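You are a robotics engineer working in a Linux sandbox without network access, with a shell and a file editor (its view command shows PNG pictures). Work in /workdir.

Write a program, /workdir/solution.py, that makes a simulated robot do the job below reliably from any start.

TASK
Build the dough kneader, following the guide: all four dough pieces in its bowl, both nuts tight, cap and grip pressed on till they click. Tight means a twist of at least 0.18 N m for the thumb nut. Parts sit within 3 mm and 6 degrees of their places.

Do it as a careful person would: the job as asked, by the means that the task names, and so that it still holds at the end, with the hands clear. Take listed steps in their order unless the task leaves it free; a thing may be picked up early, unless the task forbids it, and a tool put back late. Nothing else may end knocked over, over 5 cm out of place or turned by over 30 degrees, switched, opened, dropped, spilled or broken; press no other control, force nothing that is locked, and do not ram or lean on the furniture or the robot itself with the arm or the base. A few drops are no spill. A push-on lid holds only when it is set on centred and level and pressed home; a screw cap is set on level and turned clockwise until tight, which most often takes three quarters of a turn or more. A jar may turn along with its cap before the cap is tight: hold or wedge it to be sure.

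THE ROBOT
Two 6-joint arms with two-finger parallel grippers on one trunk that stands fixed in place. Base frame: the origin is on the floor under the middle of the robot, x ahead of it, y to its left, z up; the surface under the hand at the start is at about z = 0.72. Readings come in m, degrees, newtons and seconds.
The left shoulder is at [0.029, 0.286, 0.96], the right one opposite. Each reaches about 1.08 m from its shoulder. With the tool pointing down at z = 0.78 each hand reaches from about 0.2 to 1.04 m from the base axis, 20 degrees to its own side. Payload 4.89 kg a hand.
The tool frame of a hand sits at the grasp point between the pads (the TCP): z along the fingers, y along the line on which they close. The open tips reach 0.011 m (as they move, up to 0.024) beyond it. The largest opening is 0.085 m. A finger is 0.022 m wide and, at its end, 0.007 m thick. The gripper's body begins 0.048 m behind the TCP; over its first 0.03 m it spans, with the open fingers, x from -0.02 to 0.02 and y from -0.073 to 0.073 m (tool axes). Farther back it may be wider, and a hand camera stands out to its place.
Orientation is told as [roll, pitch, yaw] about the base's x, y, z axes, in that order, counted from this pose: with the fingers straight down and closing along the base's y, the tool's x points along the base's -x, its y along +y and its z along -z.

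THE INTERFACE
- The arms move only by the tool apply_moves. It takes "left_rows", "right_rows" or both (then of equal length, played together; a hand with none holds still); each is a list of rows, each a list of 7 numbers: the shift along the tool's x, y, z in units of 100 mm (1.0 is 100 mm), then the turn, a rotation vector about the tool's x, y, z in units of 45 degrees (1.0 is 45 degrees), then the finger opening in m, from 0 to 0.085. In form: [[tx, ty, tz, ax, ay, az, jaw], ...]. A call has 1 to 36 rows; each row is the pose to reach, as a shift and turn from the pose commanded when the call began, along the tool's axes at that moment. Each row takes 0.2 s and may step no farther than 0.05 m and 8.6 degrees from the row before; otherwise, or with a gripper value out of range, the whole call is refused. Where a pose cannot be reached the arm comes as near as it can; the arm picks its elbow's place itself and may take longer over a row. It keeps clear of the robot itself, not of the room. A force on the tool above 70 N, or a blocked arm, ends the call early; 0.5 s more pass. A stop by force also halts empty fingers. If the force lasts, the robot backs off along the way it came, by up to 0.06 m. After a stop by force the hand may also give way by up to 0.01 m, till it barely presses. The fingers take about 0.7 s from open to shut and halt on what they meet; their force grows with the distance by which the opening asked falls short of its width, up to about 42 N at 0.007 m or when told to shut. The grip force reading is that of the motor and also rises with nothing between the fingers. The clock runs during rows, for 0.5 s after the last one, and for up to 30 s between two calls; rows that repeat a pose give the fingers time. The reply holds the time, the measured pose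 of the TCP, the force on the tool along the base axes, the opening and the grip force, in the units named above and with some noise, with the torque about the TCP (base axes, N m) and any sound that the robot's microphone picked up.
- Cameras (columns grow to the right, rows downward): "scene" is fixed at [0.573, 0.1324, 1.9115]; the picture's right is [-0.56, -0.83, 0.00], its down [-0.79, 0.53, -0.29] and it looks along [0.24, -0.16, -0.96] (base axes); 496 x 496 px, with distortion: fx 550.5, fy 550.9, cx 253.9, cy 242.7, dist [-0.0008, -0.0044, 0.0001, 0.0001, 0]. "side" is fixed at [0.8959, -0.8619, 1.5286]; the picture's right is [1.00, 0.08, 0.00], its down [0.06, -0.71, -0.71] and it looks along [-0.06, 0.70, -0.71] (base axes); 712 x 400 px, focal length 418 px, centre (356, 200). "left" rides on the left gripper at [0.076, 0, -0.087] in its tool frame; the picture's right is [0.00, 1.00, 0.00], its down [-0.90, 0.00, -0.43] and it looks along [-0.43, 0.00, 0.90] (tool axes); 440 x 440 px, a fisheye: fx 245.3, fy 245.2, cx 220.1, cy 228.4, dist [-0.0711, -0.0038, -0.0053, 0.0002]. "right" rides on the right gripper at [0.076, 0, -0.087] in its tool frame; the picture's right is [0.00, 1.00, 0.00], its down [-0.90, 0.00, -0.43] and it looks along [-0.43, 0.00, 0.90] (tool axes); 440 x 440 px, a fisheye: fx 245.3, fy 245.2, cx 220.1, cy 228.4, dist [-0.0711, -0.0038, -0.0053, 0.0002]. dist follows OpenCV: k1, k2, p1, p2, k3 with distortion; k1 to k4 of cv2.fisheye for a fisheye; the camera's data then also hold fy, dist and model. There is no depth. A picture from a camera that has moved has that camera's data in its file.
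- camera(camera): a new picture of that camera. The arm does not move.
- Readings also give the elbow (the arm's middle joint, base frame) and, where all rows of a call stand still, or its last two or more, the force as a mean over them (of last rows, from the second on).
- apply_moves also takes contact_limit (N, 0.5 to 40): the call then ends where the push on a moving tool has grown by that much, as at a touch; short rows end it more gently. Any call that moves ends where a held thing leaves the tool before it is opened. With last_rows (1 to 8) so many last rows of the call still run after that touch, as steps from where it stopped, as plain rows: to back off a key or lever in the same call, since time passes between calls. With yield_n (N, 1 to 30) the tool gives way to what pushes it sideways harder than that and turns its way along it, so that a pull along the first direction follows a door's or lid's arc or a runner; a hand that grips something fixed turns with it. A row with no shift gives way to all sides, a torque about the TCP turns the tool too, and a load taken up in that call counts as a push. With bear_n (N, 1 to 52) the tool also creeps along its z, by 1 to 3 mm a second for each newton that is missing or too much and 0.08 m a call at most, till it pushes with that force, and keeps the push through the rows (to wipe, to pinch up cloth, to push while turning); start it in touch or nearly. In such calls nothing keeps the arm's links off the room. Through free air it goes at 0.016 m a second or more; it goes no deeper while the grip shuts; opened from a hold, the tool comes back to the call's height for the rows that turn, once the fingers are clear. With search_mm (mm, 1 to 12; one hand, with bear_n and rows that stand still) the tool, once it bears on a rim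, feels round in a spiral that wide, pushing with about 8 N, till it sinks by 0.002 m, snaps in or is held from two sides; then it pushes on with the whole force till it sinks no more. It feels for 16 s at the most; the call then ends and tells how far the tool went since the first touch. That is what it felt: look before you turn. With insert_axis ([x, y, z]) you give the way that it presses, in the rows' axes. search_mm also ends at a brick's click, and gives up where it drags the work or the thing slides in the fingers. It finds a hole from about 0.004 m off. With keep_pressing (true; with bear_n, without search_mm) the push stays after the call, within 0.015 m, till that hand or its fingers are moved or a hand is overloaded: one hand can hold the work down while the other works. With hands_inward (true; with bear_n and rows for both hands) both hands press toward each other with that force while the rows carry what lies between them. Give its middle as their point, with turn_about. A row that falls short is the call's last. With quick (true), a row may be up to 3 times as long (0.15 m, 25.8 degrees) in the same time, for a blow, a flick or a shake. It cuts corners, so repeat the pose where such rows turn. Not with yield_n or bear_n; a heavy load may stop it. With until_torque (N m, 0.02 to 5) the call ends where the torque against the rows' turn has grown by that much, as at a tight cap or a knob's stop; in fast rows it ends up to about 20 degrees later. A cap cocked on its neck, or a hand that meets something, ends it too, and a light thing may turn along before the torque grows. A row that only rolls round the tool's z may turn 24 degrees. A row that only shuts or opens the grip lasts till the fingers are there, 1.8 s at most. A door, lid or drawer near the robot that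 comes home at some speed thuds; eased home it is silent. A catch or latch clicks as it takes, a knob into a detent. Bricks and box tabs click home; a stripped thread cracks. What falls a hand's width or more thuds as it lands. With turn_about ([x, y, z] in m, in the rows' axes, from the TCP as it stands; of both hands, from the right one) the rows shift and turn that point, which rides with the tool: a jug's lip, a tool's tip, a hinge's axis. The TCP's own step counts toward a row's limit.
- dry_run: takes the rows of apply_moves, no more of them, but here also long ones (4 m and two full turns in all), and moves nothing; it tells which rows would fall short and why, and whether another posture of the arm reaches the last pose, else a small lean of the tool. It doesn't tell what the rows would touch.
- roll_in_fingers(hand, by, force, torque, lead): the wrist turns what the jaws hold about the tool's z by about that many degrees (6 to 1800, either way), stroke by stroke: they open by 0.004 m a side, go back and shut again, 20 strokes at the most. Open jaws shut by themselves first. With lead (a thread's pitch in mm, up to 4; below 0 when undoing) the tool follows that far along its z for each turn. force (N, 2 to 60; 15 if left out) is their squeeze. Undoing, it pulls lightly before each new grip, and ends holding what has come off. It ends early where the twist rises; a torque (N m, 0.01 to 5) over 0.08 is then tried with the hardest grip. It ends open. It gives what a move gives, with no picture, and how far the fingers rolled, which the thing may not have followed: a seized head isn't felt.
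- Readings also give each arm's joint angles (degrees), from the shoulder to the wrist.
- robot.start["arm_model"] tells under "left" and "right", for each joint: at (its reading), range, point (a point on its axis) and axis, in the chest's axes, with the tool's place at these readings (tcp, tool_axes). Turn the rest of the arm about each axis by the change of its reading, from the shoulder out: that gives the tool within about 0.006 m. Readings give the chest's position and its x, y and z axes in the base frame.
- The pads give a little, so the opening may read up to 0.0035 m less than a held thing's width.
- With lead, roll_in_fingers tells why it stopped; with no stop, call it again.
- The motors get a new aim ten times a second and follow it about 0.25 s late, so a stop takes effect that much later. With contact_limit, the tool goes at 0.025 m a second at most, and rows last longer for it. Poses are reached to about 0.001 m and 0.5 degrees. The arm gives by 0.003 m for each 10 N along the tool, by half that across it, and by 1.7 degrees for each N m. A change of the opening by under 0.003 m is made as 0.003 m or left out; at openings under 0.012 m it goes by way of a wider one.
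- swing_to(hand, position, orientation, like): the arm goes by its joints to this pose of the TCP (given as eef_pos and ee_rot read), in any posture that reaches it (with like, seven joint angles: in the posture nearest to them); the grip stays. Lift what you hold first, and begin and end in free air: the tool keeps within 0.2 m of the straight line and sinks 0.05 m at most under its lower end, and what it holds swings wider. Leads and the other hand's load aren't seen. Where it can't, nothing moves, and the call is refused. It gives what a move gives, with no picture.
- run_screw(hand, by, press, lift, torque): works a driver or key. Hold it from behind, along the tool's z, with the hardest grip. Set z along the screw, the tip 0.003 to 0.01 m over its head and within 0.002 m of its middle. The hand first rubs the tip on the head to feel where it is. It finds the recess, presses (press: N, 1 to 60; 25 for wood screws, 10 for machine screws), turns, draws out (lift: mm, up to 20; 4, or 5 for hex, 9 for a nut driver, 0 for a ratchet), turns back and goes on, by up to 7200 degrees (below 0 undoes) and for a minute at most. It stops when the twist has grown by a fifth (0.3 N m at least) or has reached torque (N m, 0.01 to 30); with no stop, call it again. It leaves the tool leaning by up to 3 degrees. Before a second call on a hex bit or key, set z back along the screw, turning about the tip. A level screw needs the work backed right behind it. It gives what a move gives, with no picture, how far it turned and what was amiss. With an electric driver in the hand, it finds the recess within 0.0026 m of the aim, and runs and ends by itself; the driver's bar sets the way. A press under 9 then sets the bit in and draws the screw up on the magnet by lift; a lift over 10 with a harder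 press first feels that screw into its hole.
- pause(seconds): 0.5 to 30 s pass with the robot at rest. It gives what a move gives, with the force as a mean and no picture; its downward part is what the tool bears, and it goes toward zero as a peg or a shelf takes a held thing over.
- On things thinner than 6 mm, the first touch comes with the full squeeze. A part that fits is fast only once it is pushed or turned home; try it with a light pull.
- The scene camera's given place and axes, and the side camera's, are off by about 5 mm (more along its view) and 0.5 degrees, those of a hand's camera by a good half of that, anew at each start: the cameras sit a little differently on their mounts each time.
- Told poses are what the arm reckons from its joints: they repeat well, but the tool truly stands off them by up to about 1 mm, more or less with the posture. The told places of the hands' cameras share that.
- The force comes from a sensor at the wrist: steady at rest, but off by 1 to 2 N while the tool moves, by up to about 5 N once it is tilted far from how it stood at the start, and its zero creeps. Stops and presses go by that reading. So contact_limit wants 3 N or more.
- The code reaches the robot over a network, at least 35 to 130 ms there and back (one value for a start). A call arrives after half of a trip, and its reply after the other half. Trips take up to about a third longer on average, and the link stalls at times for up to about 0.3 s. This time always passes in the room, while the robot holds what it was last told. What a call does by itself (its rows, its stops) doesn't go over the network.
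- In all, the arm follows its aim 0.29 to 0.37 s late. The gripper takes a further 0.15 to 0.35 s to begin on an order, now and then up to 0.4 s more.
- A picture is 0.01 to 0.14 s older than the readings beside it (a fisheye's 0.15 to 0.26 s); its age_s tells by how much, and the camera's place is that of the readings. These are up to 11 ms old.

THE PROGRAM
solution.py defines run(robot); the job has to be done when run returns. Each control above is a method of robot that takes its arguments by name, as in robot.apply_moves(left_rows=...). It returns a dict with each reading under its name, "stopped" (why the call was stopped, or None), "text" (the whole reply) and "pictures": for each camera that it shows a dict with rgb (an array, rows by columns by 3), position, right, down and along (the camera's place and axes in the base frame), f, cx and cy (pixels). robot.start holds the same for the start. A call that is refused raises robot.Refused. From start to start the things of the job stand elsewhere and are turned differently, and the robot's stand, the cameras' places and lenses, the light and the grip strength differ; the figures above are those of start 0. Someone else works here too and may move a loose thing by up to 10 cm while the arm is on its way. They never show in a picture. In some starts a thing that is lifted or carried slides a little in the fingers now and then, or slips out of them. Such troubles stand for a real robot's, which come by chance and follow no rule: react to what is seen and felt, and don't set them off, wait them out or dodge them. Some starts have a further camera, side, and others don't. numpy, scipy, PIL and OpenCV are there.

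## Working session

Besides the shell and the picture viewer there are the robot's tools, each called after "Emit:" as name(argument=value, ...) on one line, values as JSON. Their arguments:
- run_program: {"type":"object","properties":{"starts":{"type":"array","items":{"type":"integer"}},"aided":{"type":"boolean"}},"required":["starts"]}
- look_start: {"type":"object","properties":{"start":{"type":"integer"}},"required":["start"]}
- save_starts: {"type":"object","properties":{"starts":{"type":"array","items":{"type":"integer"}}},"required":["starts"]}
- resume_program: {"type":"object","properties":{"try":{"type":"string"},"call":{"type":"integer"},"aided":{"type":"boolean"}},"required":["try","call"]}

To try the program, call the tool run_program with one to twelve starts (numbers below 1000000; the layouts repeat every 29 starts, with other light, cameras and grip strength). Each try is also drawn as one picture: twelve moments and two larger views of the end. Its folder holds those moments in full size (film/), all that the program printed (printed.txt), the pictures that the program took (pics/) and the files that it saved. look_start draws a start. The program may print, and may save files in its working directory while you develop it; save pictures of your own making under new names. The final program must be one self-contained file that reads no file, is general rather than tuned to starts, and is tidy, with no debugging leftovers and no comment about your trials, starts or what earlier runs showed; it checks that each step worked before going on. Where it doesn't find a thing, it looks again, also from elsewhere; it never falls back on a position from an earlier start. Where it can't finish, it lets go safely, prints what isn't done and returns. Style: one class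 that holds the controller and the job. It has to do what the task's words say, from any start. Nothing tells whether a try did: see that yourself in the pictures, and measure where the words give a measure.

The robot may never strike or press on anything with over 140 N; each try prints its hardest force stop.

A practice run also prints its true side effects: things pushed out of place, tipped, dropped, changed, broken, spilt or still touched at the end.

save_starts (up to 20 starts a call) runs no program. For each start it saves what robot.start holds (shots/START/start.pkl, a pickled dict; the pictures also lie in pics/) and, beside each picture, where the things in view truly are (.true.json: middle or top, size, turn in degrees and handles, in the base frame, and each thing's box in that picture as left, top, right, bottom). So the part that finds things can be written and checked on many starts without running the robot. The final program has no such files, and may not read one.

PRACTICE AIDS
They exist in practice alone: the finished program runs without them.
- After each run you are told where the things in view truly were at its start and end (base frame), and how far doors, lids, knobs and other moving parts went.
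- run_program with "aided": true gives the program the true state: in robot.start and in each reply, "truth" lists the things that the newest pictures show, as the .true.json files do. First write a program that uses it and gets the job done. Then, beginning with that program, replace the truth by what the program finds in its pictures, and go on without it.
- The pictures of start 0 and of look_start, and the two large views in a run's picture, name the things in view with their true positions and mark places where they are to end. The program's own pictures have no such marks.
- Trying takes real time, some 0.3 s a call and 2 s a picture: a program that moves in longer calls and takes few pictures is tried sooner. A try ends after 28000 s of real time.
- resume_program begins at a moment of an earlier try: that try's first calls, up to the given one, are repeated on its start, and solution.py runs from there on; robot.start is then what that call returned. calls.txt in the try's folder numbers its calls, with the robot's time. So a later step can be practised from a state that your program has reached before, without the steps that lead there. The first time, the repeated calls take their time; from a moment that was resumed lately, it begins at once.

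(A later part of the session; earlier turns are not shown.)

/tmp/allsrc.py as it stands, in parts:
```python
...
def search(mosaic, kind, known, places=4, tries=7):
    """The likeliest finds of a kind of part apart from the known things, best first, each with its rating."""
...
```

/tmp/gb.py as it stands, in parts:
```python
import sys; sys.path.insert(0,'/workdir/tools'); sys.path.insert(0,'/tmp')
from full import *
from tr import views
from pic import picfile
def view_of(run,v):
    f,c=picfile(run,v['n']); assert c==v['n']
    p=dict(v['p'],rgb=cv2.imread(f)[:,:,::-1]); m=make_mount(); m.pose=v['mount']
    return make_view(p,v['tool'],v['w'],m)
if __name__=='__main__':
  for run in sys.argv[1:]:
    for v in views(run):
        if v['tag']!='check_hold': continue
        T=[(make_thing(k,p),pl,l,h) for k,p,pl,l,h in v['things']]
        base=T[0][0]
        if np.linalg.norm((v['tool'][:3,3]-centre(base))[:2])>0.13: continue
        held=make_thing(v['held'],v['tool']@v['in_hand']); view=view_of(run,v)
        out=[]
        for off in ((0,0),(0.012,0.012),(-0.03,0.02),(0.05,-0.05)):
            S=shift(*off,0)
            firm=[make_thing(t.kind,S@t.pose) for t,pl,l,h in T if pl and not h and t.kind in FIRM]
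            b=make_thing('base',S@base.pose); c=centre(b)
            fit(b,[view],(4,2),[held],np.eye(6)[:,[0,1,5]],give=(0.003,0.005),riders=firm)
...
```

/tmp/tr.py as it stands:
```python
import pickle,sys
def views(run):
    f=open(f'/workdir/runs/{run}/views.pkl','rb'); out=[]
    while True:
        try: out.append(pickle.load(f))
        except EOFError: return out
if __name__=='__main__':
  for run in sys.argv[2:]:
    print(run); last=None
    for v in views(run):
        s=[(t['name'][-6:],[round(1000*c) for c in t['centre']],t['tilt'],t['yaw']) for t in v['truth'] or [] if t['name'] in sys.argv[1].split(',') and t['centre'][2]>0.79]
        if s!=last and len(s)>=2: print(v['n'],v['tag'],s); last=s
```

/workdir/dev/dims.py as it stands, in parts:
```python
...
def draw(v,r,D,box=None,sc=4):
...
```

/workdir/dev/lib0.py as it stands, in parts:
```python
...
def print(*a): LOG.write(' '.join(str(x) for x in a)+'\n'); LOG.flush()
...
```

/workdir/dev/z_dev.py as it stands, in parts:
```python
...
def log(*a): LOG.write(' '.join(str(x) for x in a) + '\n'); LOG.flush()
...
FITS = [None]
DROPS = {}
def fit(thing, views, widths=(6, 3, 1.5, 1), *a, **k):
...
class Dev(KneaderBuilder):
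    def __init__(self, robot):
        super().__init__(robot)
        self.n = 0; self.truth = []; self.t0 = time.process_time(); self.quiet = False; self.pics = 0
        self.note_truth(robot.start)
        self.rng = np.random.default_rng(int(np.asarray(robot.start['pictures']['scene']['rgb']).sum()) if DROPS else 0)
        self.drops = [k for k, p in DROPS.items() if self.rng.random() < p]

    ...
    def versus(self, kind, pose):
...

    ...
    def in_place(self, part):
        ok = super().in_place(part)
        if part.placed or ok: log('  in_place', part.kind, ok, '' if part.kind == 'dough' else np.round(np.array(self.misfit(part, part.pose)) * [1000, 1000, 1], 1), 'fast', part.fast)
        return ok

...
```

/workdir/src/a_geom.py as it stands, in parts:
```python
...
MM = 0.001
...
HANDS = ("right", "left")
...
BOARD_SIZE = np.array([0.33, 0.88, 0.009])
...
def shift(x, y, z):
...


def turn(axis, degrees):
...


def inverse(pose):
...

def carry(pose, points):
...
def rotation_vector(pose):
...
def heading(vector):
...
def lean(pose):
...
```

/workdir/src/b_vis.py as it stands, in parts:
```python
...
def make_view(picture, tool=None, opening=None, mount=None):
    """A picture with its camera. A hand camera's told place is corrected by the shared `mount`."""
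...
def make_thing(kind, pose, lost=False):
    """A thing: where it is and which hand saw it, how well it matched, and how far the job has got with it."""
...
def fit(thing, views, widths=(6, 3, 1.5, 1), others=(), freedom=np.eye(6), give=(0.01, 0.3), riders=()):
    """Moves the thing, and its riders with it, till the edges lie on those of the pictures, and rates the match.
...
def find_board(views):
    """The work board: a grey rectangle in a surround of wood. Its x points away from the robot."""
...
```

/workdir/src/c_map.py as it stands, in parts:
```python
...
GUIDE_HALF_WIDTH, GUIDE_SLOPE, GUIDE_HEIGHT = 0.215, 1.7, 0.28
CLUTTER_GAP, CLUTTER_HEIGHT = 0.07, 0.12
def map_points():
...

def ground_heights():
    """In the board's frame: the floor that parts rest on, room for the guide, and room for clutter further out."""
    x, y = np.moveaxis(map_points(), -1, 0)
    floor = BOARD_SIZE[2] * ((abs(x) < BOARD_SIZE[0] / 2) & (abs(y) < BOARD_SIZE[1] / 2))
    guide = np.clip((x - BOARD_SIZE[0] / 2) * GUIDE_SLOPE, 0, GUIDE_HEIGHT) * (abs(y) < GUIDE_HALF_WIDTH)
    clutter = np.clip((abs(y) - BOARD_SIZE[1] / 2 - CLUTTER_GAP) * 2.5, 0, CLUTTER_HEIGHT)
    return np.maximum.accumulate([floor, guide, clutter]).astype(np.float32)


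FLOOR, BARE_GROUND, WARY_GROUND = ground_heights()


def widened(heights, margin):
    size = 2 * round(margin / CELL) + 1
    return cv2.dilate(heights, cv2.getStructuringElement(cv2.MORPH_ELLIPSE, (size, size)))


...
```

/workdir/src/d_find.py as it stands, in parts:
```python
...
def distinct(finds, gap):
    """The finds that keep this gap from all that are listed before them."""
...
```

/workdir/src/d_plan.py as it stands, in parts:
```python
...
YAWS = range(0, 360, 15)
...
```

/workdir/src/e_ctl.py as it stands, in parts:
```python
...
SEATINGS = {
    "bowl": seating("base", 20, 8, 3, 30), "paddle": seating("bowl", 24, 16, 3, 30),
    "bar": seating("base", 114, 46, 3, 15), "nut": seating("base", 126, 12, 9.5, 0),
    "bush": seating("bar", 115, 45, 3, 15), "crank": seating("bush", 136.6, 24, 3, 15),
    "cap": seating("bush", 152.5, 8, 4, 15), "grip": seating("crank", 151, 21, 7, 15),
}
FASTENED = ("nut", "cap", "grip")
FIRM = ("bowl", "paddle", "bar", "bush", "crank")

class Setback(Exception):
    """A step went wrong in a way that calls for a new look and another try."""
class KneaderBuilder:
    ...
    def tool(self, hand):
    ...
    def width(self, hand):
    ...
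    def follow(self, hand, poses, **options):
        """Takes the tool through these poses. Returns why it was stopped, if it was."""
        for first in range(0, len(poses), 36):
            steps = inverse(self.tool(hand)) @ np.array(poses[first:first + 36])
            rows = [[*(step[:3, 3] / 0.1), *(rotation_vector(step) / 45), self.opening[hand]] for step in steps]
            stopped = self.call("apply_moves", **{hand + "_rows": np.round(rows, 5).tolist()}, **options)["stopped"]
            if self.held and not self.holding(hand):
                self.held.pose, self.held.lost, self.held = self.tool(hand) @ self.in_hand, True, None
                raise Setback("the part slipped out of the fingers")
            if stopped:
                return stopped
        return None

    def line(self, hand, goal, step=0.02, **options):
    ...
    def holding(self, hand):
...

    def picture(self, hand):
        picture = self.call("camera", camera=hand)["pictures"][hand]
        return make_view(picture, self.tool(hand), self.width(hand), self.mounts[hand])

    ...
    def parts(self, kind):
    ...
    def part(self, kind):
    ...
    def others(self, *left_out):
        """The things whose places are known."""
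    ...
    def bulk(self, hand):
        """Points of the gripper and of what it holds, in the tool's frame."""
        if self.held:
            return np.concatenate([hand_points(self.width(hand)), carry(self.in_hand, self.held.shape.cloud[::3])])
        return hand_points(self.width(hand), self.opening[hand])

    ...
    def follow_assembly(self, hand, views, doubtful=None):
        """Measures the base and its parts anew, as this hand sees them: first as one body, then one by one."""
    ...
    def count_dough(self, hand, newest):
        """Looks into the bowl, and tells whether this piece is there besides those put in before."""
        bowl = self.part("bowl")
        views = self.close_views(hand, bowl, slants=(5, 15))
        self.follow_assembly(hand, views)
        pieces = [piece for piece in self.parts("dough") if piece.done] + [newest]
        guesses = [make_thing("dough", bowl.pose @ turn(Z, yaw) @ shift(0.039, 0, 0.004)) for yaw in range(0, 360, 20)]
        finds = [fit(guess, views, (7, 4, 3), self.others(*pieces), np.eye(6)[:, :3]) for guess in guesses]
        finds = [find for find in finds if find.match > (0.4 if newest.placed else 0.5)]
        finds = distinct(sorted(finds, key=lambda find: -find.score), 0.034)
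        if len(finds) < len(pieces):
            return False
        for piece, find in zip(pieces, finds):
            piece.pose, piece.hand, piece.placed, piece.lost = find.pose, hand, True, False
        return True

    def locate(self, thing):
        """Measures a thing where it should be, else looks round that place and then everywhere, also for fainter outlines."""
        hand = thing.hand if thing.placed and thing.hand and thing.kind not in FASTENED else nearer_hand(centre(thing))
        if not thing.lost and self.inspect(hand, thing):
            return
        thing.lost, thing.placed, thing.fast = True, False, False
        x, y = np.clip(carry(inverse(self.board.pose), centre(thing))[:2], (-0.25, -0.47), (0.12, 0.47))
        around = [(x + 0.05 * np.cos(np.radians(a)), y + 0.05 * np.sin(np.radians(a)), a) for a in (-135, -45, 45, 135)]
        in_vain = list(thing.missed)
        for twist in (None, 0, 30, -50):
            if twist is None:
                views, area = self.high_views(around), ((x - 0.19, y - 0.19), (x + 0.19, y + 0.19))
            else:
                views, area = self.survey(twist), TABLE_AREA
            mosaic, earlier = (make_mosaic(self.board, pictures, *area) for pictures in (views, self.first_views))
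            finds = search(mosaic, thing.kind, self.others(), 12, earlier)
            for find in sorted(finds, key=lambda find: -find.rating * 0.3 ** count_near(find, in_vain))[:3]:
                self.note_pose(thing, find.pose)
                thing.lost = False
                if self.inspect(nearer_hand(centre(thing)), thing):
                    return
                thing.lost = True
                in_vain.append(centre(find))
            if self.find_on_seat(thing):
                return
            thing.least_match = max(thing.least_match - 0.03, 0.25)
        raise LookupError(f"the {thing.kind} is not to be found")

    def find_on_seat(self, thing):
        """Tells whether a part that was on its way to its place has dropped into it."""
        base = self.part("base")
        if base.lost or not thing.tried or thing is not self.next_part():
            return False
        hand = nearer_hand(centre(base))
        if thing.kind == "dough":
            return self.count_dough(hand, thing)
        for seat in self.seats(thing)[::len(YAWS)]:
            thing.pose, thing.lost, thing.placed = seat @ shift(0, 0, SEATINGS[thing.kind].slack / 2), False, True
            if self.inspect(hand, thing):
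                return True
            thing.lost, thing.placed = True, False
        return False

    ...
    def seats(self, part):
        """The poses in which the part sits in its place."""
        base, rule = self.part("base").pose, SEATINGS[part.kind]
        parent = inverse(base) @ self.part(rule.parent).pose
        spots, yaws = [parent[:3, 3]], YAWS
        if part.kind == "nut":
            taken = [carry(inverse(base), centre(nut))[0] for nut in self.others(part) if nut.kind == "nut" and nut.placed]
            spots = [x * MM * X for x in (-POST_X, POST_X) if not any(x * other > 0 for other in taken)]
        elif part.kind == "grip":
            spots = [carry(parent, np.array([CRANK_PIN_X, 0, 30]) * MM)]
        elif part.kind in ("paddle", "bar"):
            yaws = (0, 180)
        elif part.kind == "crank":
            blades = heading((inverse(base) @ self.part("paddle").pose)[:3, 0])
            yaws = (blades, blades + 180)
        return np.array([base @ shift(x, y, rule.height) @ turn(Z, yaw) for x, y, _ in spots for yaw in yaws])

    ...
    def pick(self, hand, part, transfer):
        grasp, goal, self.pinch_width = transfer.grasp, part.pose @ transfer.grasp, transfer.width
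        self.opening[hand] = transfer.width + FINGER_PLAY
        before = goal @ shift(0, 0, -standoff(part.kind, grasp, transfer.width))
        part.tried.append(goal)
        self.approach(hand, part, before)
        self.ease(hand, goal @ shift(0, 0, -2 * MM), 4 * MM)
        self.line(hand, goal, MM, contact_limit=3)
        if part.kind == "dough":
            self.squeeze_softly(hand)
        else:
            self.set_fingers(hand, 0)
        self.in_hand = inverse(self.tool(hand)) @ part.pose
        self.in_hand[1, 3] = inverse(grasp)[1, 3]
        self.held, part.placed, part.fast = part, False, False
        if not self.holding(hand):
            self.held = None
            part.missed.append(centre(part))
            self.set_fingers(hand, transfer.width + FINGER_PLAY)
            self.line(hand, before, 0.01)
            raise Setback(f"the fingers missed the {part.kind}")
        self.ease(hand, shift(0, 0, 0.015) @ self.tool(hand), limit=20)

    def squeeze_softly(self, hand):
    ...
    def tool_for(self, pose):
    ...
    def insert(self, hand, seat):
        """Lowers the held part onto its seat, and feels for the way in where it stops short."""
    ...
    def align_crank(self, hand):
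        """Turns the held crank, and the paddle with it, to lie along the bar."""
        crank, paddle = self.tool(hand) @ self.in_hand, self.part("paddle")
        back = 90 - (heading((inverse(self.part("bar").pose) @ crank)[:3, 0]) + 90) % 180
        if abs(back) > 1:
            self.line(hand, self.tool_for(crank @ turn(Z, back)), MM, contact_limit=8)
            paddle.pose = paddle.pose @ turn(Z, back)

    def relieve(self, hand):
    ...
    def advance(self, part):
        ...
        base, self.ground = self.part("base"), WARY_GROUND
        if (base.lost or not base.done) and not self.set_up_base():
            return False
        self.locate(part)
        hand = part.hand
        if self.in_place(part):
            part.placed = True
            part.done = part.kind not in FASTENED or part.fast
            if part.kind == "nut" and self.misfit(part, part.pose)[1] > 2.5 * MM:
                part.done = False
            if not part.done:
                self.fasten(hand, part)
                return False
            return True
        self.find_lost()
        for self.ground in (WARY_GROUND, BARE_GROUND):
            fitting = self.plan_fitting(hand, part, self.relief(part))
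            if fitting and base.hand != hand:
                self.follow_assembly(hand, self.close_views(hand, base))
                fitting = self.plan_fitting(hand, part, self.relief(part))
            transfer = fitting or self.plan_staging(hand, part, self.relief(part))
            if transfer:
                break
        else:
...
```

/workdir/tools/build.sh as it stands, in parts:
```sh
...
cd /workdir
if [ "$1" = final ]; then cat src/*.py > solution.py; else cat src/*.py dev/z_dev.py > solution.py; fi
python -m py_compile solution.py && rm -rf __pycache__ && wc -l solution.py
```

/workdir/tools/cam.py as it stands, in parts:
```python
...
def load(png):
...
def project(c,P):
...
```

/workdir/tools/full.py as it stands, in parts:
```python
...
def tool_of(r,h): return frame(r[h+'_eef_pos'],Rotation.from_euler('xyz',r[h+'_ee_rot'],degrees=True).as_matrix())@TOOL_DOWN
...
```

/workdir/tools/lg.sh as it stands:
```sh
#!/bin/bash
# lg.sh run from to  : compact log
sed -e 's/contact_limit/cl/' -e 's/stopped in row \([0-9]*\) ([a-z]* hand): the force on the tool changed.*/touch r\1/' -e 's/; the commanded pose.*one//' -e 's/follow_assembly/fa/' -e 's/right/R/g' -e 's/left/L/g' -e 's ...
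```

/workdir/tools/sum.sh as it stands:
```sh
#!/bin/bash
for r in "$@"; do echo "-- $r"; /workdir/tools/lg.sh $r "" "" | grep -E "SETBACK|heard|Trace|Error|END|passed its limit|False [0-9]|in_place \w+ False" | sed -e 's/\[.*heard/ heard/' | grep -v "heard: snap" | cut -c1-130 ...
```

```bash
cd /workdir; cat > /tmp/g1.py <<'E'
import sys; sys.path.insert(0,'/workdir/tools')
from full import *
ims=[]
for st in (0,21,25):
    s=pickle.load(open(f'/workdir/shots/{st}/start.pkl','rb'))
    vs={n:(make_view(p,tool_of(s,n),s[n+'_gripper_width']) if n in HANDS else make_view(p)) for n,p in s['pictures'].items()}
    board=find_board(list(vs.values()))
    for n in ('scene','side'):
        if n not in vs: continue
        v=vs[n]; sc=3
        im=cv2.resize(v.image.clip(0,255).astype(np.uint8)[:,:,::-1],None,fx=sc,fy=sc,interpolation=cv2.INTER_CUBIC)
        def P(p): return tuple(((project(v,carry(board.pose,np.array(p,float)))+.5)*sc-.5).astype(int).tolist())
        g=[(0.165,-.215,0),(0.165,.215,0),(0.165+.28/1.7,.215,.28),(0.165+.28/1.7,-.215,.28)]
        for a,b in zip(g,g[1:]+g[:1]): cv2.line(im,P(a),P(b),(0,255,0),1)
        g=[(0.165,-.44,.009),(0.165,.44,.009),(-.165,.44,.009),(-.165,-.44,.009)]
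        for a,b in zip(g,g[1:]+g[:1]): cv2.line(im,P(a),P(b),(255,0,0),1)
        c=P((0.22,0,0.1)); r=380
        im=cv2.copyMakeBorder(im,r,r,r,r,0)[c[1]+60:c[1]+2*r-60,c[0]:c[0]+2*r]
        ims.append(im)
ims=ims[:4]
while len(ims)<4: ims.append(ims[0]*0)
cv2.imwrite('/workdir/v/a.png',np.vstack([np.hstack(ims[:2]),np.hstack(ims[2:])]))
E
OMP_NUM_THREADS=1 python /tmp/g1.py
```

```text
(no output)
```

View /workdir/v/a.png

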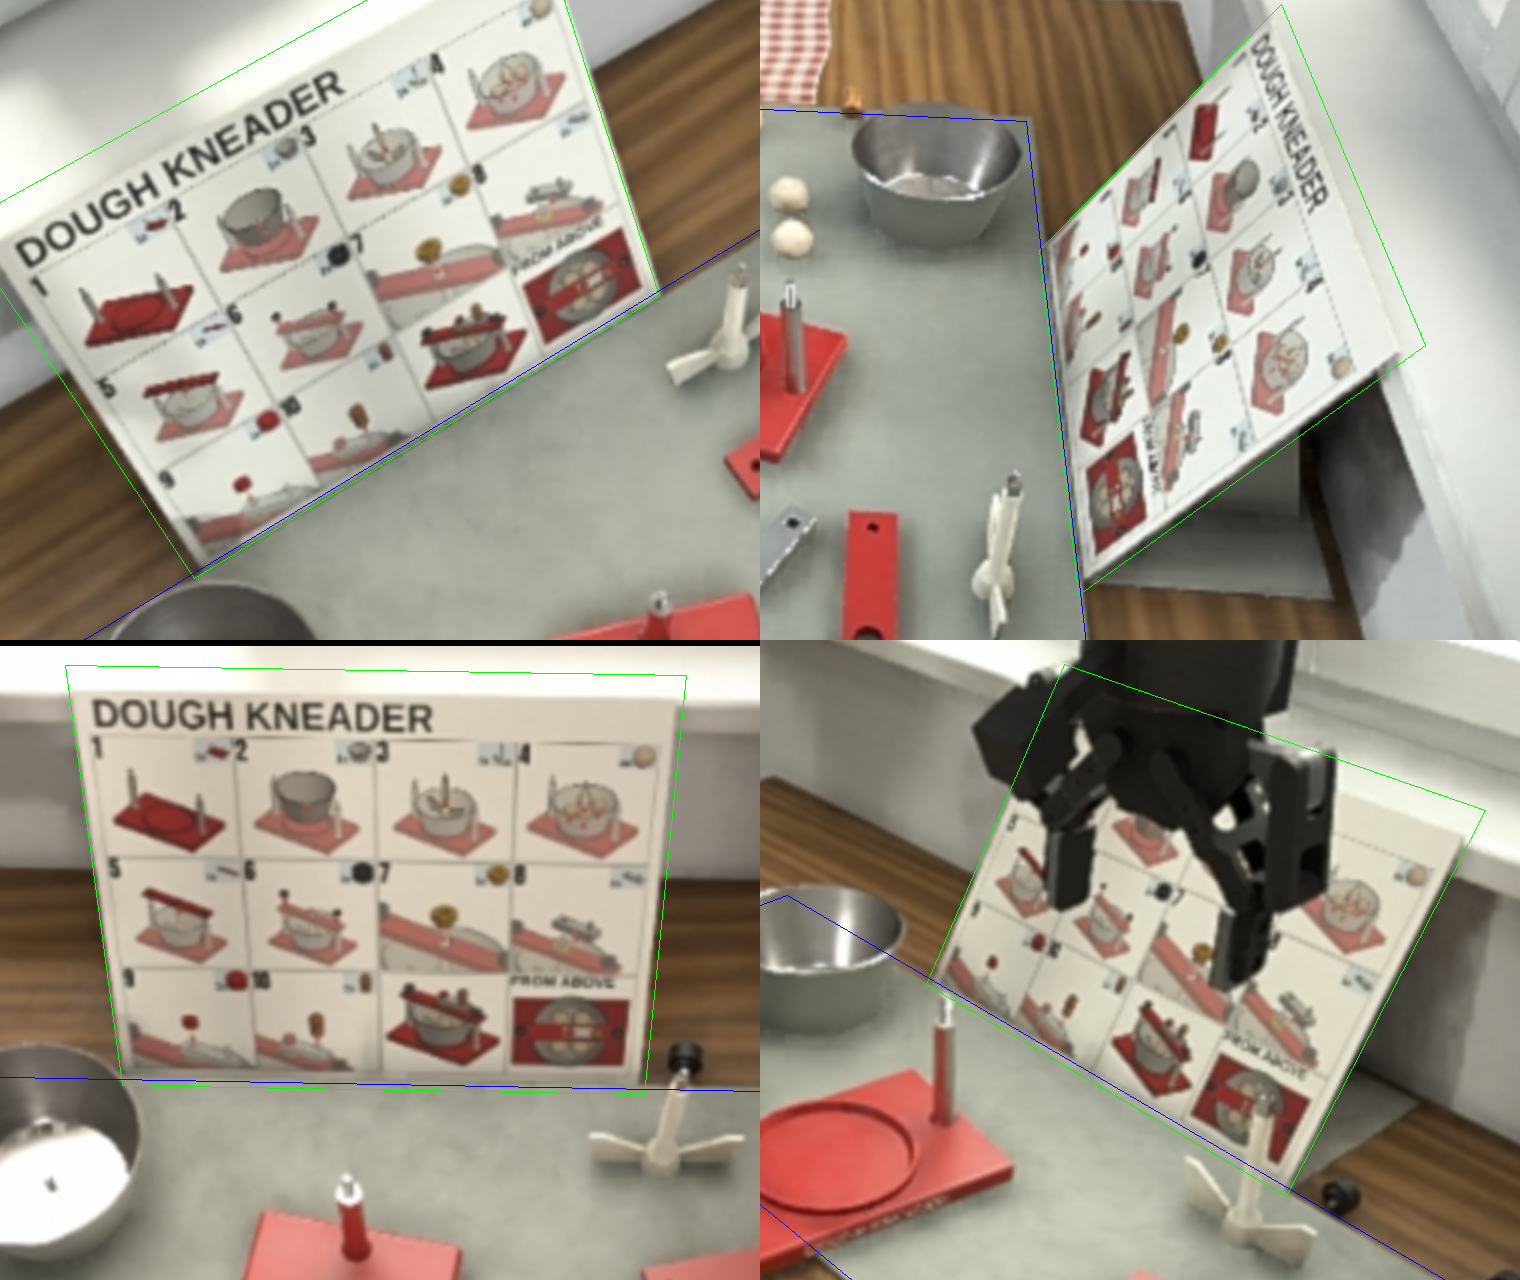

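```bash
cd /workdir; cat > /tmp/w1.py <<'E'
import re,glob,collections
out=collections.defaultdict(list)
for f in sorted(glob.glob('/workdir/runs/0[23]*/log.txt')):
    L=open(f).read().split('\n'); kind=None
    for i,l in enumerate(L):
        m=re.match(r'  > pick \w+ (\w+)',l)
        if m: kind=m[1]; w0=None; ws=[]; ms=[]
        if not kind: continue
        m=re.search(r' w ([0-9.]+) f ([0-9.]+)',l)
        if m and 'contact_limit=20' in l and w0 is None: w0=float(m[1])
        elif m and w0 is not None: ws.append(float(m[1]))
        m=re.search(r'fit check_hold \w+ match ([0-9.]+)',l)
        if m and not ws[1:]: ms.append(float(m[1]))
        if l.startswith(('  > let_go','  > tighten','  SETBACK')):
            if w0 and ws and kind!='dough': out[kind].append((round(min(ws)-w0,1),round(max(ws)-w0,1),max(ms[:5],default=0),f.split('/')[-2],i))
            kind=None
for k,v in out.items():
    print(k,len(v),'matches',sorted(x[2] for x in v)[:12]); 
    print('   ',sorted(v)[:7]); print('   ',sorted(v,key=lambda x:-x[1])[:3])
E
python /tmp/w1.py
```

```text
bowl 32 matches [0, 0.31, 0.36, 0.37, 0.38, 0.38, 0.39, 0.4, 0.4, 0.4, 0.41, 0.41]
    [(-0.7, -0.4, 0.4, '021_start64', 51), (0.0, 0.0, 0.31, '032_start137', 50), (0.0, 0.0, 0.36, '032_start144', 50), (0.0, 0.0, 0.37, '030_start87', 51), (0.0, 0.0, 0.38, '020_start34', 69), (0.0, 0.0, 0.38, '031_start106', 51), (0.0, 0.0, 0.39, '021_start70', 51)]
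    [(19.2, 19.2, 0, '031_start105', 39), (0.0, 0.4, 0.42, '032_start138', 50), (0.0, 0.0, 0.53, '020_start30', 47)]
paddle 56 matches [0, 0, 0.18, 0.24, 0.26, 0.27, 0.28, 0.28, 0.29, 0.3, 0.31, 0.31]
    [(-14.1, -14.1, 0, '031_start108', 96), (-0.2, 0.0, 0.24, '031_start107', 107), (0.0, 0.0, 0.18, '032_start144', 91), (0.0, 0.0, 0.26, '031_start107', 139), (0.0, 0.0, 0.27, '032_start141', 110), (0.0, 0.0, 0.28, '021_start60', 91), (0.0, 0.0, 0.28, '031_start107', 195)]
    [(20.4, 20.4, 0, '031_start107', 80), (0.0, 0.0, 0.62, '020_start30', 85), (0.0, 0.0, 0.49, '020_start34', 110)]
bar 31 matches [0, 0, 0.21, 0.25, 0.25, 0.25, 0.26, 0.27, 0.27, 0.28, 0.28, 0.28]
    [(-40.0, -40.0, 0, '031_start108', 409), (-35.2, -35.2, 0, '021_start68', 256), (0.0, 0.0, 0.21, '031_start108', 450), (0.0, 0.0, 0.25, '021_start68', 285), (0.0, 0.0, 0.25, '030_start90', 336), (0.0, 0.0, 0.25, '032_start141', 344), (0.0, 0.0, 0.26, '021_start70', 380)]
    [(0.0, 0.0, 0.56, '020_start30', 264), (0.0, 0.0, 0.41, '020_start34', 312), (0.0, 0.0, 0.31, '020_start38', 379)]
nut 99 matches [0, 0.29, 0.3, 0.37, 0.38, 0.39, 0.42, 0.43, 0.43, 0.44, 0.44, 0.45]
    [(-27.9, -27.9, 0, '021_start60', 386), (-26.8, -26.8, 0.76, '032_start144', 435), (-1.5, -1.5, 0.52, '020_start44', 366), (-1.4, 0.0, 0.52, '020_start30', 343), (-1.3, -1.3, 0.8, '032_start143', 368), (-1.3, 0.0, 0.45, '030_start104', 426), (-1.2, 0.0, 0.73, '030_start90', 447)]
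    [(0.0, 0.0, 0.7, '020_start30', 301), (-1.4, 0.0, 0.52, '020_start30', 343), (0.0, 0.0, 0.57, '020_start34', 348)]
bush 34 matches [0, 0.4, 0.44, 0.44, 0.45, 0.45, 0.46, 0.47, 0.48, 0.49, 0.49, 0.49]
    [(-32.5, -32.5, 0, '020_start44', 454), (-0.6, -0.6, 0.45, '020_start44', 514), (-0.5, -0.5, 0.46, '032_start144', 505), (-0.5, -0.5, 0.55, '032_start135', 422), (-0.4, -0.4, 0.49, '031_start108', 748), (-0.3, -0.3, 0.58, '021_start70', 502), (-0.3, -0.3, 0.62, '020_start30', 382)]
    [(0.0, 0.0, 0.67, '020_start30', 412), (0.0, 0.0, 0.51, '020_start34', 546), (0.0, 0.0, 0.55, '020_start38', 559)]
crank 39 matches [0, 0, 0.12, 0.29, 0.29, 0.32, 0.32, 0.35, 0.36, 0.36, 0.36, 0.37]
    [(-25.9, -25.9, 0, '032_start143', 535), (-0.4, 0.0, 0.56, '030_start100', 582), (0.0, 0.0, 0.12, '021_start68', 442), (0.0, 0.0, 0.29, '020_start38', 66), (0.0, 0.0, 0.29, '021_start66', 478), (0.0, 0.0, 0.32, '021_start66', 512), (0.0, 0.0, 0.32, '030_start90', 528)]
    [(19.1, 19.1, 0, '031_start108', 775), (0.0, 0.0, 0.49, '020_start30', 450), (0.0, 0.0, 0.54, '020_start34', 584)]
cap 29 matches [0.23, 0.24, 0.26, 0.27, 0.27, 0.28, 0.29, 0.3, 0.31, 0.35, 0.35, 0.35]
    [(-2.9, -2.6, 0.24, '032_start143', 604), (-0.6, 0.0, 0.28, '030_start87', 598), (-0.5, 0.0, 0.29, '030_start103', 564), (-0.5, 0.0, 0.36, '020_start30', 492), (-0.5, 0.0, 0.37, '020_start34', 624), (-0.3, 0.0, 0.23, '020_start44', 624), (-0.3, 0.0, 0.35, '021_start64', 478)]
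    [(-0.5, 0.0, 0.36, '020_start30', 492), (-0.5, 0.0, 0.37, '020_start34', 624), (0.0, 0.0, 0.35, '020_start38', 650)]
grip 66 matches [0, 0, 0, 0, 0.12, 0.23, 0.26, 0.27, 0.28, 0.29, 0.29, 0.32]
    [(-26.4, -26.4, 0, '020_start44', 650), (-26.4, -26.4, 0, '032_start144', 664), (-26.1, -26.1, 0, '030_start90', 598), (-26.0, -26.0, 0, '021_start70', 631), (0.0, 0.0, 0.12, '030_start90', 625), (0.0, 0.0, 0.23, '021_start68', 618), (0.0, 0.0, 0.26, '032_start135', 593)]
    [(0.3, 0.3, 0.27, '021_start68', 586), (0.0, 0.0, 0.53, '020_start30', 528), (0.0, 0.0, 0.68, '020_start30', 556)]
```

```bash
cd /workdir; ls runs/*/pics 2>/dev/null | head -5; du -sh runs; python - <<'E'
p='src/c_map.py'; s=open(p).read()
old=s[s.index('def ground_heights'):s.index('def widened')]
new='''def ground_heights():
    """In the board's frame: the floor that parts rest on, scant and ample room for the guide, and room for clutter."""
    x, y = np.moveaxis(map_points(), -1, 0)
    floor = BOARD_SIZE[2] * ((abs(x) < BOARD_SIZE[0] / 2) & (abs(y) < BOARD_SIZE[1] / 2))
    guides = [np.clip((x - BOARD_SIZE[0] / 2 - less) * GUIDE_SLOPE, 0, GUIDE_HEIGHT) * (abs(y) < GUIDE_HALF_WIDTH - less)
              for less in (0.01, 0)]
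    clutter = np.clip((abs(y) - BOARD_SIZE[1] / 2 - CLUTTER_GAP) * 2.5, 0, CLUTTER_HEIGHT)
    return np.maximum.accumulate([floor, *guides, clutter]).astype(np.float32)


FLOOR, TIGHT_GROUND, BARE_GROUND, WARY_GROUND = ground_heights()


'''
open(p,'w').write(s.replace(old,new))

p='src/e_ctl.py'; s=open(p).read()
def rep(old,new):
    global s
    assert s.count(old)==1,(s.count(old),old); s=s.replace(old,new)
rep("for self.ground in (WARY_GROUND, BARE_GROUND):","for self.ground in (WARY_GROUND, BARE_GROUND, TIGHT_GROUND):")
rep('''            if self.held and not self.holding(hand):
                self.held.pose, self.held.lost, self.held = self.tool(hand) @ self.in_hand, True, None
                raise Setback("the part slipped out of the fingers")
''','''            if self.held:
                self.feel_hold(hand)
''')
rep('''    def picture(self, hand):
''','''    def feel_hold(self, hand):
        """A part that has tumbled between the fingers counts as held, so that it is put down in a safe place."""
        if self.held.kind != "dough" and self.width(hand) > 2 * MM and abs(self.width(hand) - self.pinch_width) > 2 * MM:
            self.pinch_width = self.width(hand)
            raise Setback("the part has tumbled in the fingers")
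        if not self.holding(hand):
            self.held.pose, self.held.lost, self.held = self.tool(hand) @ self.in_hand, True, None
            raise Setback("the part slipped out of the fingers")

    def picture(self, hand):
''')
rep('''            raise Setback(f"the fingers missed the {part.kind}")
''','''            raise Setback(f"the fingers missed the {part.kind}")
        self.pinch_width = self.width(hand)
''')
rep('''        self.follow_assembly(hand, views)
        pieces = [piece for piece in self.parts("dough") if piece.done] + [newest]
''','''        self.follow_assembly(hand, views)
        pieces = [piece for piece in self.parts("dough") if piece.done] + [newest]
        self.follow_paddle(views, self.others(paddle := self.part("paddle"), *pieces))
''')
rep('''self.others(paddle := self.part("paddle"), *pieces))''','''pieces)''')
rep('''    def locate(self, thing):
''','''    def follow_paddle(self, views, pieces):
        """Measures how far the dough has turned the paddle."""
        paddle = self.part("paddle")
        guesses = [make_thing("paddle", paddle.pose @ turn(Z, yaw)) for yaw in range(-40, 41, 8)]
        finds = [fit(guess, views, (4, 2, 1), self.others(paddle, *pieces), np.eye(6)[:, [5]]) for guess in guesses]
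        paddle.pose = max(finds, key=lambda find: find.score).pose

    def locate(self, thing):
''')
rep('''        thing.lost, thing.placed, thing.fast = True, False, False
        x, y =''','''        was_placed, thing.lost, thing.placed, thing.fast = thing.placed, True, False, False
        if was_placed and self.find_on_seat(thing):
            return
        x, y =''')
open(p,'w').write(s)
E
grep -n "def misfit" -A22 src/e_ctl.py
```

```text
000_side.png
568M	runs
430:    def misfit(self, part, pose):
431-        """By how much a pose of the part lies beside its seat and above it, and leans or is turned against it."""
432-        errors = [inverse(seat) @ pose for seat in self.seats(part)]
433-        error = min(errors, key=lambda e: np.linalg.norm(e[:3, 3]) + 1e-4 * np.linalg.norm(rotation_vector(e)))
434-        turned = abs(heading(error[:3, 0])) if part.kind in ("paddle", "bar") else 0
435-        return np.hypot(*error[:2, 3]), error[2, 3], max(lean(error), turned)
436-
437-    def in_place(self, part):
438-        """Whether the part is seen on its seat. One that was felt or heard to take is allowed more for the seeing."""
439-        if part.kind == "dough":
440-            x, y, z = carry(inverse(self.part("bowl").pose), centre(part))
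441-            return part.placed and np.hypot(x, y) < 0.065 and 0 < z < 0.07
442-        beside, above, askew = np.array(self.misfit(part, part.pose)) / (2 if part.fast else 1)
443-        rule = SEATINGS[part.kind]
444-        return beside < 2.6 * MM and abs(above) < rule.slack and askew < (5 if part.kind in ("paddle", "bar") else 10)
445-
446-    def plan_fitting(self, hand, part, relief):
447-        """A grasp that brings the part straight to its place, or None."""
448-        if part.kind == "dough":
449-            return self.plan_dough(hand, part, relief)
450-        seats, rule = self.seats(part), SEATINGS[part.kind]
451-        pins = (seats @ [CRANK_PIN_X * MM, 0, 0, 1])[:, :3]
452-        costs = -100 * reach_to(OTHER[nearer_hand(centre(self.part("base")))], pins) if part.kind == "crank" else 0
```

```bash
cd /workdir; python - <<'E'
p='src/e_ctl.py'; s=open(p).read()
def rep(old,new):
    global s
    assert s.count(old)==1,(s.count(old),old); s=s.replace(old,new)
rep('''        for seat in self.seats(thing)[::len(YAWS)]:
            thing.pose, thing.lost, thing.placed = seat @ shift(0, 0, SEATINGS[thing.kind].slack / 2), False, True
''','''        for seated in distinct([make_thing(thing.kind, seat) for seat in self.seats(thing)], 0.01):
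            thing.pose, thing.lost, thing.placed = seated.pose @ shift(0, 0, SEATINGS[thing.kind].slack / 2), False, True
''')
rep('''            blades = heading((inverse(base) @ self.part("paddle").pose)[:3, 0])
            yaws = (blades, blades + 180)
''','''            square = self.off_line((part if part.placed else self.part("paddle")).pose)
            yaws = (square, square + 180)
''')
rep('''    def misfit(self, part, pose):
        """By how much a pose of the part lies beside its seat and above it, and leans or is turned against it."""
        errors = [inverse(seat) @ pose for seat in self.seats(part)]
        error = min(errors, key=lambda e: np.linalg.norm(e[:3, 3]) + 1e-4 * np.linalg.norm(rotation_vector(e)))
        turned = abs(heading(error[:3, 0])) if part.kind in ("paddle", "bar") else 0
        return np.hypot(*error[:2, 3]), error[2, 3], max(lean(error), turned)
''','''    def off_line(self, pose):
        """By how much a pose is turned against the line of the base's posts."""
        return (heading((inverse(self.part("base").pose) @ pose)[:3, 0]) + 90) % 180 - 90

    def misfit(self, part):
        """By how much the part lies beside its seat and above it, and leans against it."""
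        errors = [inverse(seat) @ part.pose for seat in self.seats(part)]
        error = min(errors, key=lambda e: np.linalg.norm(e[:3, 3]))
        return np.hypot(*error[:2, 3]), error[2, 3], lean(error)
''')
rep('''        beside, above, askew = np.array(self.misfit(part, part.pose)) / (2 if part.fast else 1)
        rule = SEATINGS[part.kind]
        return beside < 2.6 * MM and abs(above) < rule.slack and askew < (5 if part.kind in ("paddle", "bar") else 10)
''','''        if part.kind in LENGTHWISE and abs(self.off_line(part.pose)) > 4.5:
            return False
        beside, above, askew = np.array(self.misfit(part)) / (2 if part.fast else 1)
        rule = SEATINGS[part.kind]
        return beside < 2.6 * MM and abs(above) < rule.slack and askew < (5 if part.kind in ("paddle", "bar") else 10)
''')
rep('self.misfit(part, part.pose)[1] > 2.5','self.misfit(part)[1] > 2.5')
rep('''FIRM = (''','''LENGTHWISE = ("paddle", "bar", "crank")
FIRM = (''')
rep('''        """Turns the held crank, and the paddle with it, to lie along the bar."""
        crank, paddle = self.tool(hand) @ self.in_hand, self.part("paddle")
        back = 90 - (heading((inverse(self.part("bar").pose) @ crank)[:3, 0]) + 90) % 180
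        if abs(back) > 1:
            self.line(hand, self.tool_for(crank @ turn(Z, back)), MM, contact_limit=8)
            paddle.pose = paddle.pose @ turn(Z, back)
''','''        """Turns the held crank to lie along the bar, and at first beyond that, since the paddle lags by its play."""
        crank, paddle = self.tool(hand) @ self.in_hand, self.part("paddle")
        back = -self.off_line(crank)
        if abs(back) > 1:
            for angle in (back + 4 * np.sign(back), back):
                self.line(hand, self.tool_for(crank @ turn(Z, angle)), MM, contact_limit=8)
            paddle.pose = paddle.pose @ turn(Z, -self.off_line(paddle.pose))
''')
open(p,'w').write(s)
p='dev/z_dev.py'; s=open(p).read()
rep("self.misfit(part, part.pose)) * [1000, 1000, 1], 1), 'fast'","self.misfit(part)) * [1000, 1000, 1], 1), f'turn {self.off_line(part.pose):.1f}' * (part.kind in LENGTHWISE), 'fast'")
rep("    def in_place(self, part):","""    def follow_paddle(self, views, pieces):
        super().follow_paddle(views, pieces); log('  paddle', self.versus('paddle', self.part('paddle').pose))

    def in_place(self, part):""")
rep("np.asarray(robot.start['pictures']['scene']['rgb']).sum()) if DROPS else 0)","SEED or np.asarray(robot.start['pictures']['scene']['rgb']).sum()) if DROPS else 0)")
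rep("DROPS = {}","DROPS, SEED = {}, 0")
open(p,'w').write(s)
E
grep -E "^== advance (dough|crank)" runs/032_start139/log.txt; grep -E "^== advance nut" runs/032_start137/log.txt | head -5;  grep -E "^== advance (cap|grip)" runs/032_start143/log.txt | head -2
```

```text
== advance dough call 125 t 311 cpu 94 pics 45
== advance dough call 154 t 367 cpu 96 pics 50
== advance dough call 161 t 382 cpu 97 pics 53
== advance dough call 196 t 453 cpu 99 pics 61
== advance dough call 204 t 471 cpu 101 pics 64
== advance dough call 229 t 520 cpu 102 pics 69
== advance dough call 235 t 528 cpu 103 pics 72
== advance dough call 264 t 583 cpu 105 pics 77
== advance crank call 435 t 1300 cpu 132 pics 126
== advance crank call 459 t 1364 cpu 140 pics 132
== advance nut call 308 t 694 cpu 110 pics 92
== advance nut call 328 t 735 cpu 113 pics 97
== advance nut call 349 t 781 cpu 115 pics 102
== advance nut call 373 t 1000 cpu 117 pics 107
== advance nut call 379 t 1012 cpu 118 pics 110
== advance cap call 515 t 1435 cpu 159 pics 150
== advance cap call 538 t 1488 cpu 162 pics 155
```

```bash
cd /workdir; python tools/mk.py 032_start139 264
```

```text
ok
```

Emit:
resume_program(try="032_start139", call=264, aided=true)

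```text
start 139: the program ran to its end; ended at 1794 s after 359 calls; force stops 0; side effects: none; picture: runs/033_start139/film.png
truly, at the start (base frame, m): kneader base middle [0.822, -0.15, 0.798], turned -90.0 degrees; kneader bowl middle [0.882, 0.105, 0.769], turned -90.0 degrees; dough paddle middle [0.917, -0.375, 0.797], turned -90.0 degrees; dough piece middle [0.645, 0.251, 0.74], turned -82.0 degrees; dough piece middle [0.589, 0.179, 0.736], turned -138.0 degrees; dough piece middle [0.763, 0.083, 0.745], turned -82.0 degrees; dough piece middle [0.62, -0.132, 0.736], turned -89.0 degrees; cross bar middle [0.822, -0.44, 0.735], turned -90.0 degrees; brass bush middle [0.687, -0.494, 0.739], turned -162.0 degrees; crank arm middle [0.686, -0.231, 0.747], turned 98.0 degrees; thumb nut middle [0.996, -0.523, 0.733], turned -43.0 degrees; thumb nut middle [0.967, -0.574, 0.738], turned 95.0 degrees; red cap middle [0.692, -0.622, 0.727], turned 28.0 degrees; wooden grip middle [0.874, 0.289, 0.741], turned 2.0 degrees
truly, at the end (base frame, m): kneader base middle [0.822, -0.15, 0.798], turned -90.0 degrees; kneader bowl middle [0.821, -0.149, 0.789], turned -59.0 degrees; dough paddle middle [0.822, -0.151, 0.821], turned -91.0 degrees; dough piece middle [0.861, -0.156, 0.769], turned 165.0 degrees; dough piece middle [0.844, -0.11, 0.773], turned 116.0 degrees; dough piece middle [0.794, -0.128, 0.769], turned -97.0 degrees; dough piece middle [0.793, -0.178, 0.769], turned -53.0 degrees; cross bar middle [0.821, -0.151, 0.849], turned 89.0 degrees; brass bush middle [0.822, -0.151, 0.854], turned -102.0 degrees; crank arm middle [0.821, -0.181, 0.883], turned -91.0 degrees; thumb nut middle [0.822, -0.256, 0.864], turned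 -32.0 degrees; thumb nut middle [0.822, -0.044, 0.864], turned 100.0 degrees; red cap middle [0.822, -0.151, 0.889], turned 88.0 degrees; wooden grip middle [0.821, -0.212, 0.901], turned -29.0 degrees; napkin middle [0.612, 0.438, 0.72], its own corners [[0.478, 0.575, 0.721], [0.474, 0.315, 0.721], [0.737, 0.307, 0.721], [0.741, 0.567, 0.722]], 100% lying open; kitchen scale tare button middle [0.225, -0.739, 0.779], slid to -0.0 (shut 0.0, open 0.002)
truly, parts that move: kitchen scale tare button slides from 0 (shut) to 2 (open) mm: -0 at the start, -0 to -0 on the way, -0 at the end
The kneader is built.
```

```bash
cd /workdir; tools/sum.sh 033_start139; grep -E "^  paddle|in_place (crank|bar)|dough placed" runs/033_start139/log.txt | cut -c1-160; tools/lg.sh 033_start139 "== advance crank" "== advance cap" | sed -n '/> insert/,$p' | grep -v "fit check" | cut -c1-170; ls runs/033_start139/pics | head -3
```

```text
-- 033_start139
 1 END call 623 t 1794 cpu 58 pics 93
  paddle at [821.8 -149.2 823.0] lean 0.5 yaw 100 | minus truth [0.8 -0.2 2.0] tilt 0 yaw -80.0
  inspect left dough placed True 0.53 at [860.6 -155.6 770.4] lean 1.0 yaw -25 | minus truth [-0.4 0.4 1.4] tilt 0 yaw 165.0
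  in_place bar True [1.5 0.8 0.4] turn -0.6 fast False
  in_place crank True [1.2 1.4 6.4] turn -0.8 fast False
  > insert R
  > check_hold R
   # 464 camera
  > glance base
     fit glance base match 0.53 score 479 moved [0.4 -0.5 0.0] rot [ 0. -0. -0.]
     held at [825.7 -180.3 917.6] lean 7.9 yaw -80 | minus truth [0.7 -0.3 -5.4] tilt 1 yaw -81.0
   # 465 1405s R=3 cl=5 [820.4 -149.6 932.1] [-0.3, 7.5, 99.7] F [-0.1, 0.8, -1.6] w 26.1 f 37.9  
   # 466 1406s R=5 cl=4 [820.4 -149.6 921.1] [0.1, 7.8, 99.7] F [0.0, 1.1, -1.7] w 26.1 f 37.6  
   # 467 1410s R=22 cl=4 [820.8 -149.4 907.5] [0.0, 7.8, 99.7] F [-0.2, 1.2, -0.2] w 26.1 f 37.5 STOP touch r13
  > check_hold R
   # 468 camera
     held at [826.3 -180.8 898.5] lean 0.5 yaw -80 | minus truth [0.3 -0.8 -5.5] tilt 8 yaw -81.0
   # 469 1428s R=12 bear_n=8 search_mm=4 [823.0 -146.7 891.9] [0.1, 6.4, 100.3] F [-7.4, -5.8, 6.5] w 26.1 f 37.7  the R tool went since the first touch: [0.0017, 0.0021,
   # 470 1430s R=3 [823.1 -146.8 891.9] [0.1, 6.4, 100.3] F [-6.8, -4.8, 3.1] w 26.1 f 37.8  
     TRUTH moved dough [10.0 -5.0 0.0] to [847.0 -111.0 773.0] 132.0 78
   # 471 1431s R=4 cl=8 [823.6 -146.7 892.1] [0.1, 6.6, 85.8] F [-5.6, -3.3, 2.4] w 26.1 f 37.6  
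     TRUTH moved dough [-3.0 1.0 0.0] to [844.0 -110.0 773.0] 118.0 78
   # 472 1433s R=2 cl=8 [823.6 -146.7 892.1] [0.1, 6.6, 89.4] F [-3.6, -3.7, 1.9] w 26.1 f 37.5  
  > let_go R
     TRUTH moved crank [-1.0 -4.0 -5.0] to [822.0 -182.0 881.0] -91.0 6
   # 473 1435s R=4 [823.5 -146.8 892.2] [0.1, 6.6, 89.4] F [-0.3, 1.4, -0.7] w 38.4 f 0.1  
   # 474 1437s R=4 [824.2 -142.2 911.8] [-0.2, 6.2, 89.9] F [-0.3, 1.1, -0.8] w 38.4 f 0.1  
== advance crank call 474 t 1437 cpu 41 pics 58
  > locate crank
   views till # 480
  > fa R crank
     fit fa base match 0.58 score 2825 moved [0.2 -0.2 -0.0] rot [-0.1 -0.1 -0. ]
     fit fa base match 0.41 score 432 moved [0.1 0.2 0.0] rot [ 0. -0. -0.]
     fit fa bush match 0.36 score 24 moved [0.2 0.0 0.1] rot [ 0.1  0.1 -0. ]
  inspect R crank placed True 0.67 at [820.7 -182.2 882.0] lean 6.4 yaw -91 | minus truth [-1.3 -0.2 1.0] tilt 6 yaw -91.0
  in_place crank True [1.2 1.4 6.4] turn -0.8 fast False
310_right.json
310_right.png
312_right.json
```

```bash
cd /workdir; tools/lg.sh 033_start139 "== advance crank" "== advance cap" | grep "fit check"; cat tools/pic.py | head -30; cat > /tmp/c1.py <<'E'
import sys; sys.path.insert(0,'/tmp')
from gb import *
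run=sys.argv[1]; ims=[]
for v in views(run):
    if v['tag']=='check_hold' and v['held']==sys.argv[2]:
        view=view_of(run,v); t=make_thing(v['held'],v['tool']@v['in_hand'])
        ims+= [draw(view,[],2),draw(view,[t],2)]
cv2.imwrite('/workdir/v/a.png',np.hstack(ims[:2]))
E
OMP_NUM_THREADS=1 python /tmp/c1.py 033_start139 crank
```

```text
     fit check_hold crank match 0.27 score 14 moved [-0.0 0.0 0.0] rot [0. 0. 0.]
     fit check_hold crank match 0.29 score 23 moved [0.0 -0.1 -0.7] rot [0.  1.2 0. ]
     fit check_hold crank match 0.32 score 38 moved [-0.0 0.3 -0.5] rot [0.  4.2 0. ]
     fit check_hold crank match 0.39 score 71 moved [-0.0 0.0 0.2] rot [0.  7.7 0. ]
     fit check_hold crank match 0.32 score 41 moved [-0.1 0.8 -0.8] rot [-0.  -1.5 -0. ]
     fit check_hold crank match 0.35 score 52 moved [-0.0 0.0 0.0] rot [0. 0. 0.]
     fit check_hold crank match 0.40 score 72 moved [0.0 -0.3 -0.7] rot [0. 2. 0.]
     fit check_hold crank match 0.39 score 71 moved [0.1 -0.4 1.5] rot [0.  2.9 0. ]
     fit check_hold crank match 0.33 score 40 moved [0.1 -0.5 2.4] rot [0.  2.3 0. ]
     fit check_hold crank match 0.31 score 33 moved [0.1 -0.4 1.0] rot [-0.  -5.3 -0. ]
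import sys,glob,cv2
sys.path.insert(0,'/workdir/tools')
from mont import montage
def picfile(run,call):
    calls=[int(l.split()[0]) for l in open(f'/workdir/runs/{run}/calls.txt') if l.split()[-1]=='camera']
    files=sorted((f for f in glob.glob(f'/workdir/runs/{run}/pics/*.png') if not f.split('/')[-1].startswith('000')),key=lambda f:int(f.split('/')[-1].split('_')[0]))
    calls=calls[-len(files):]
    k=max(i for i,c in enumerate(calls) if c<=call)
    return files[k],calls[k]
if __name__=='__main__':
    ims=[]
    for a in sys.argv[3:]:
        run,cs=a.split(':')
        for c in cs.split(','):
            f,c=picfile(run,int(c)); i=cv2.imread(f); cv2.putText(i,f'{run} #{c}',(3,14),0,0.5,(0,255,0),1); ims.append(i)
    montage(ims,int(sys.argv[1]),'/workdir/v/a.png',float(sys.argv[2]))
```

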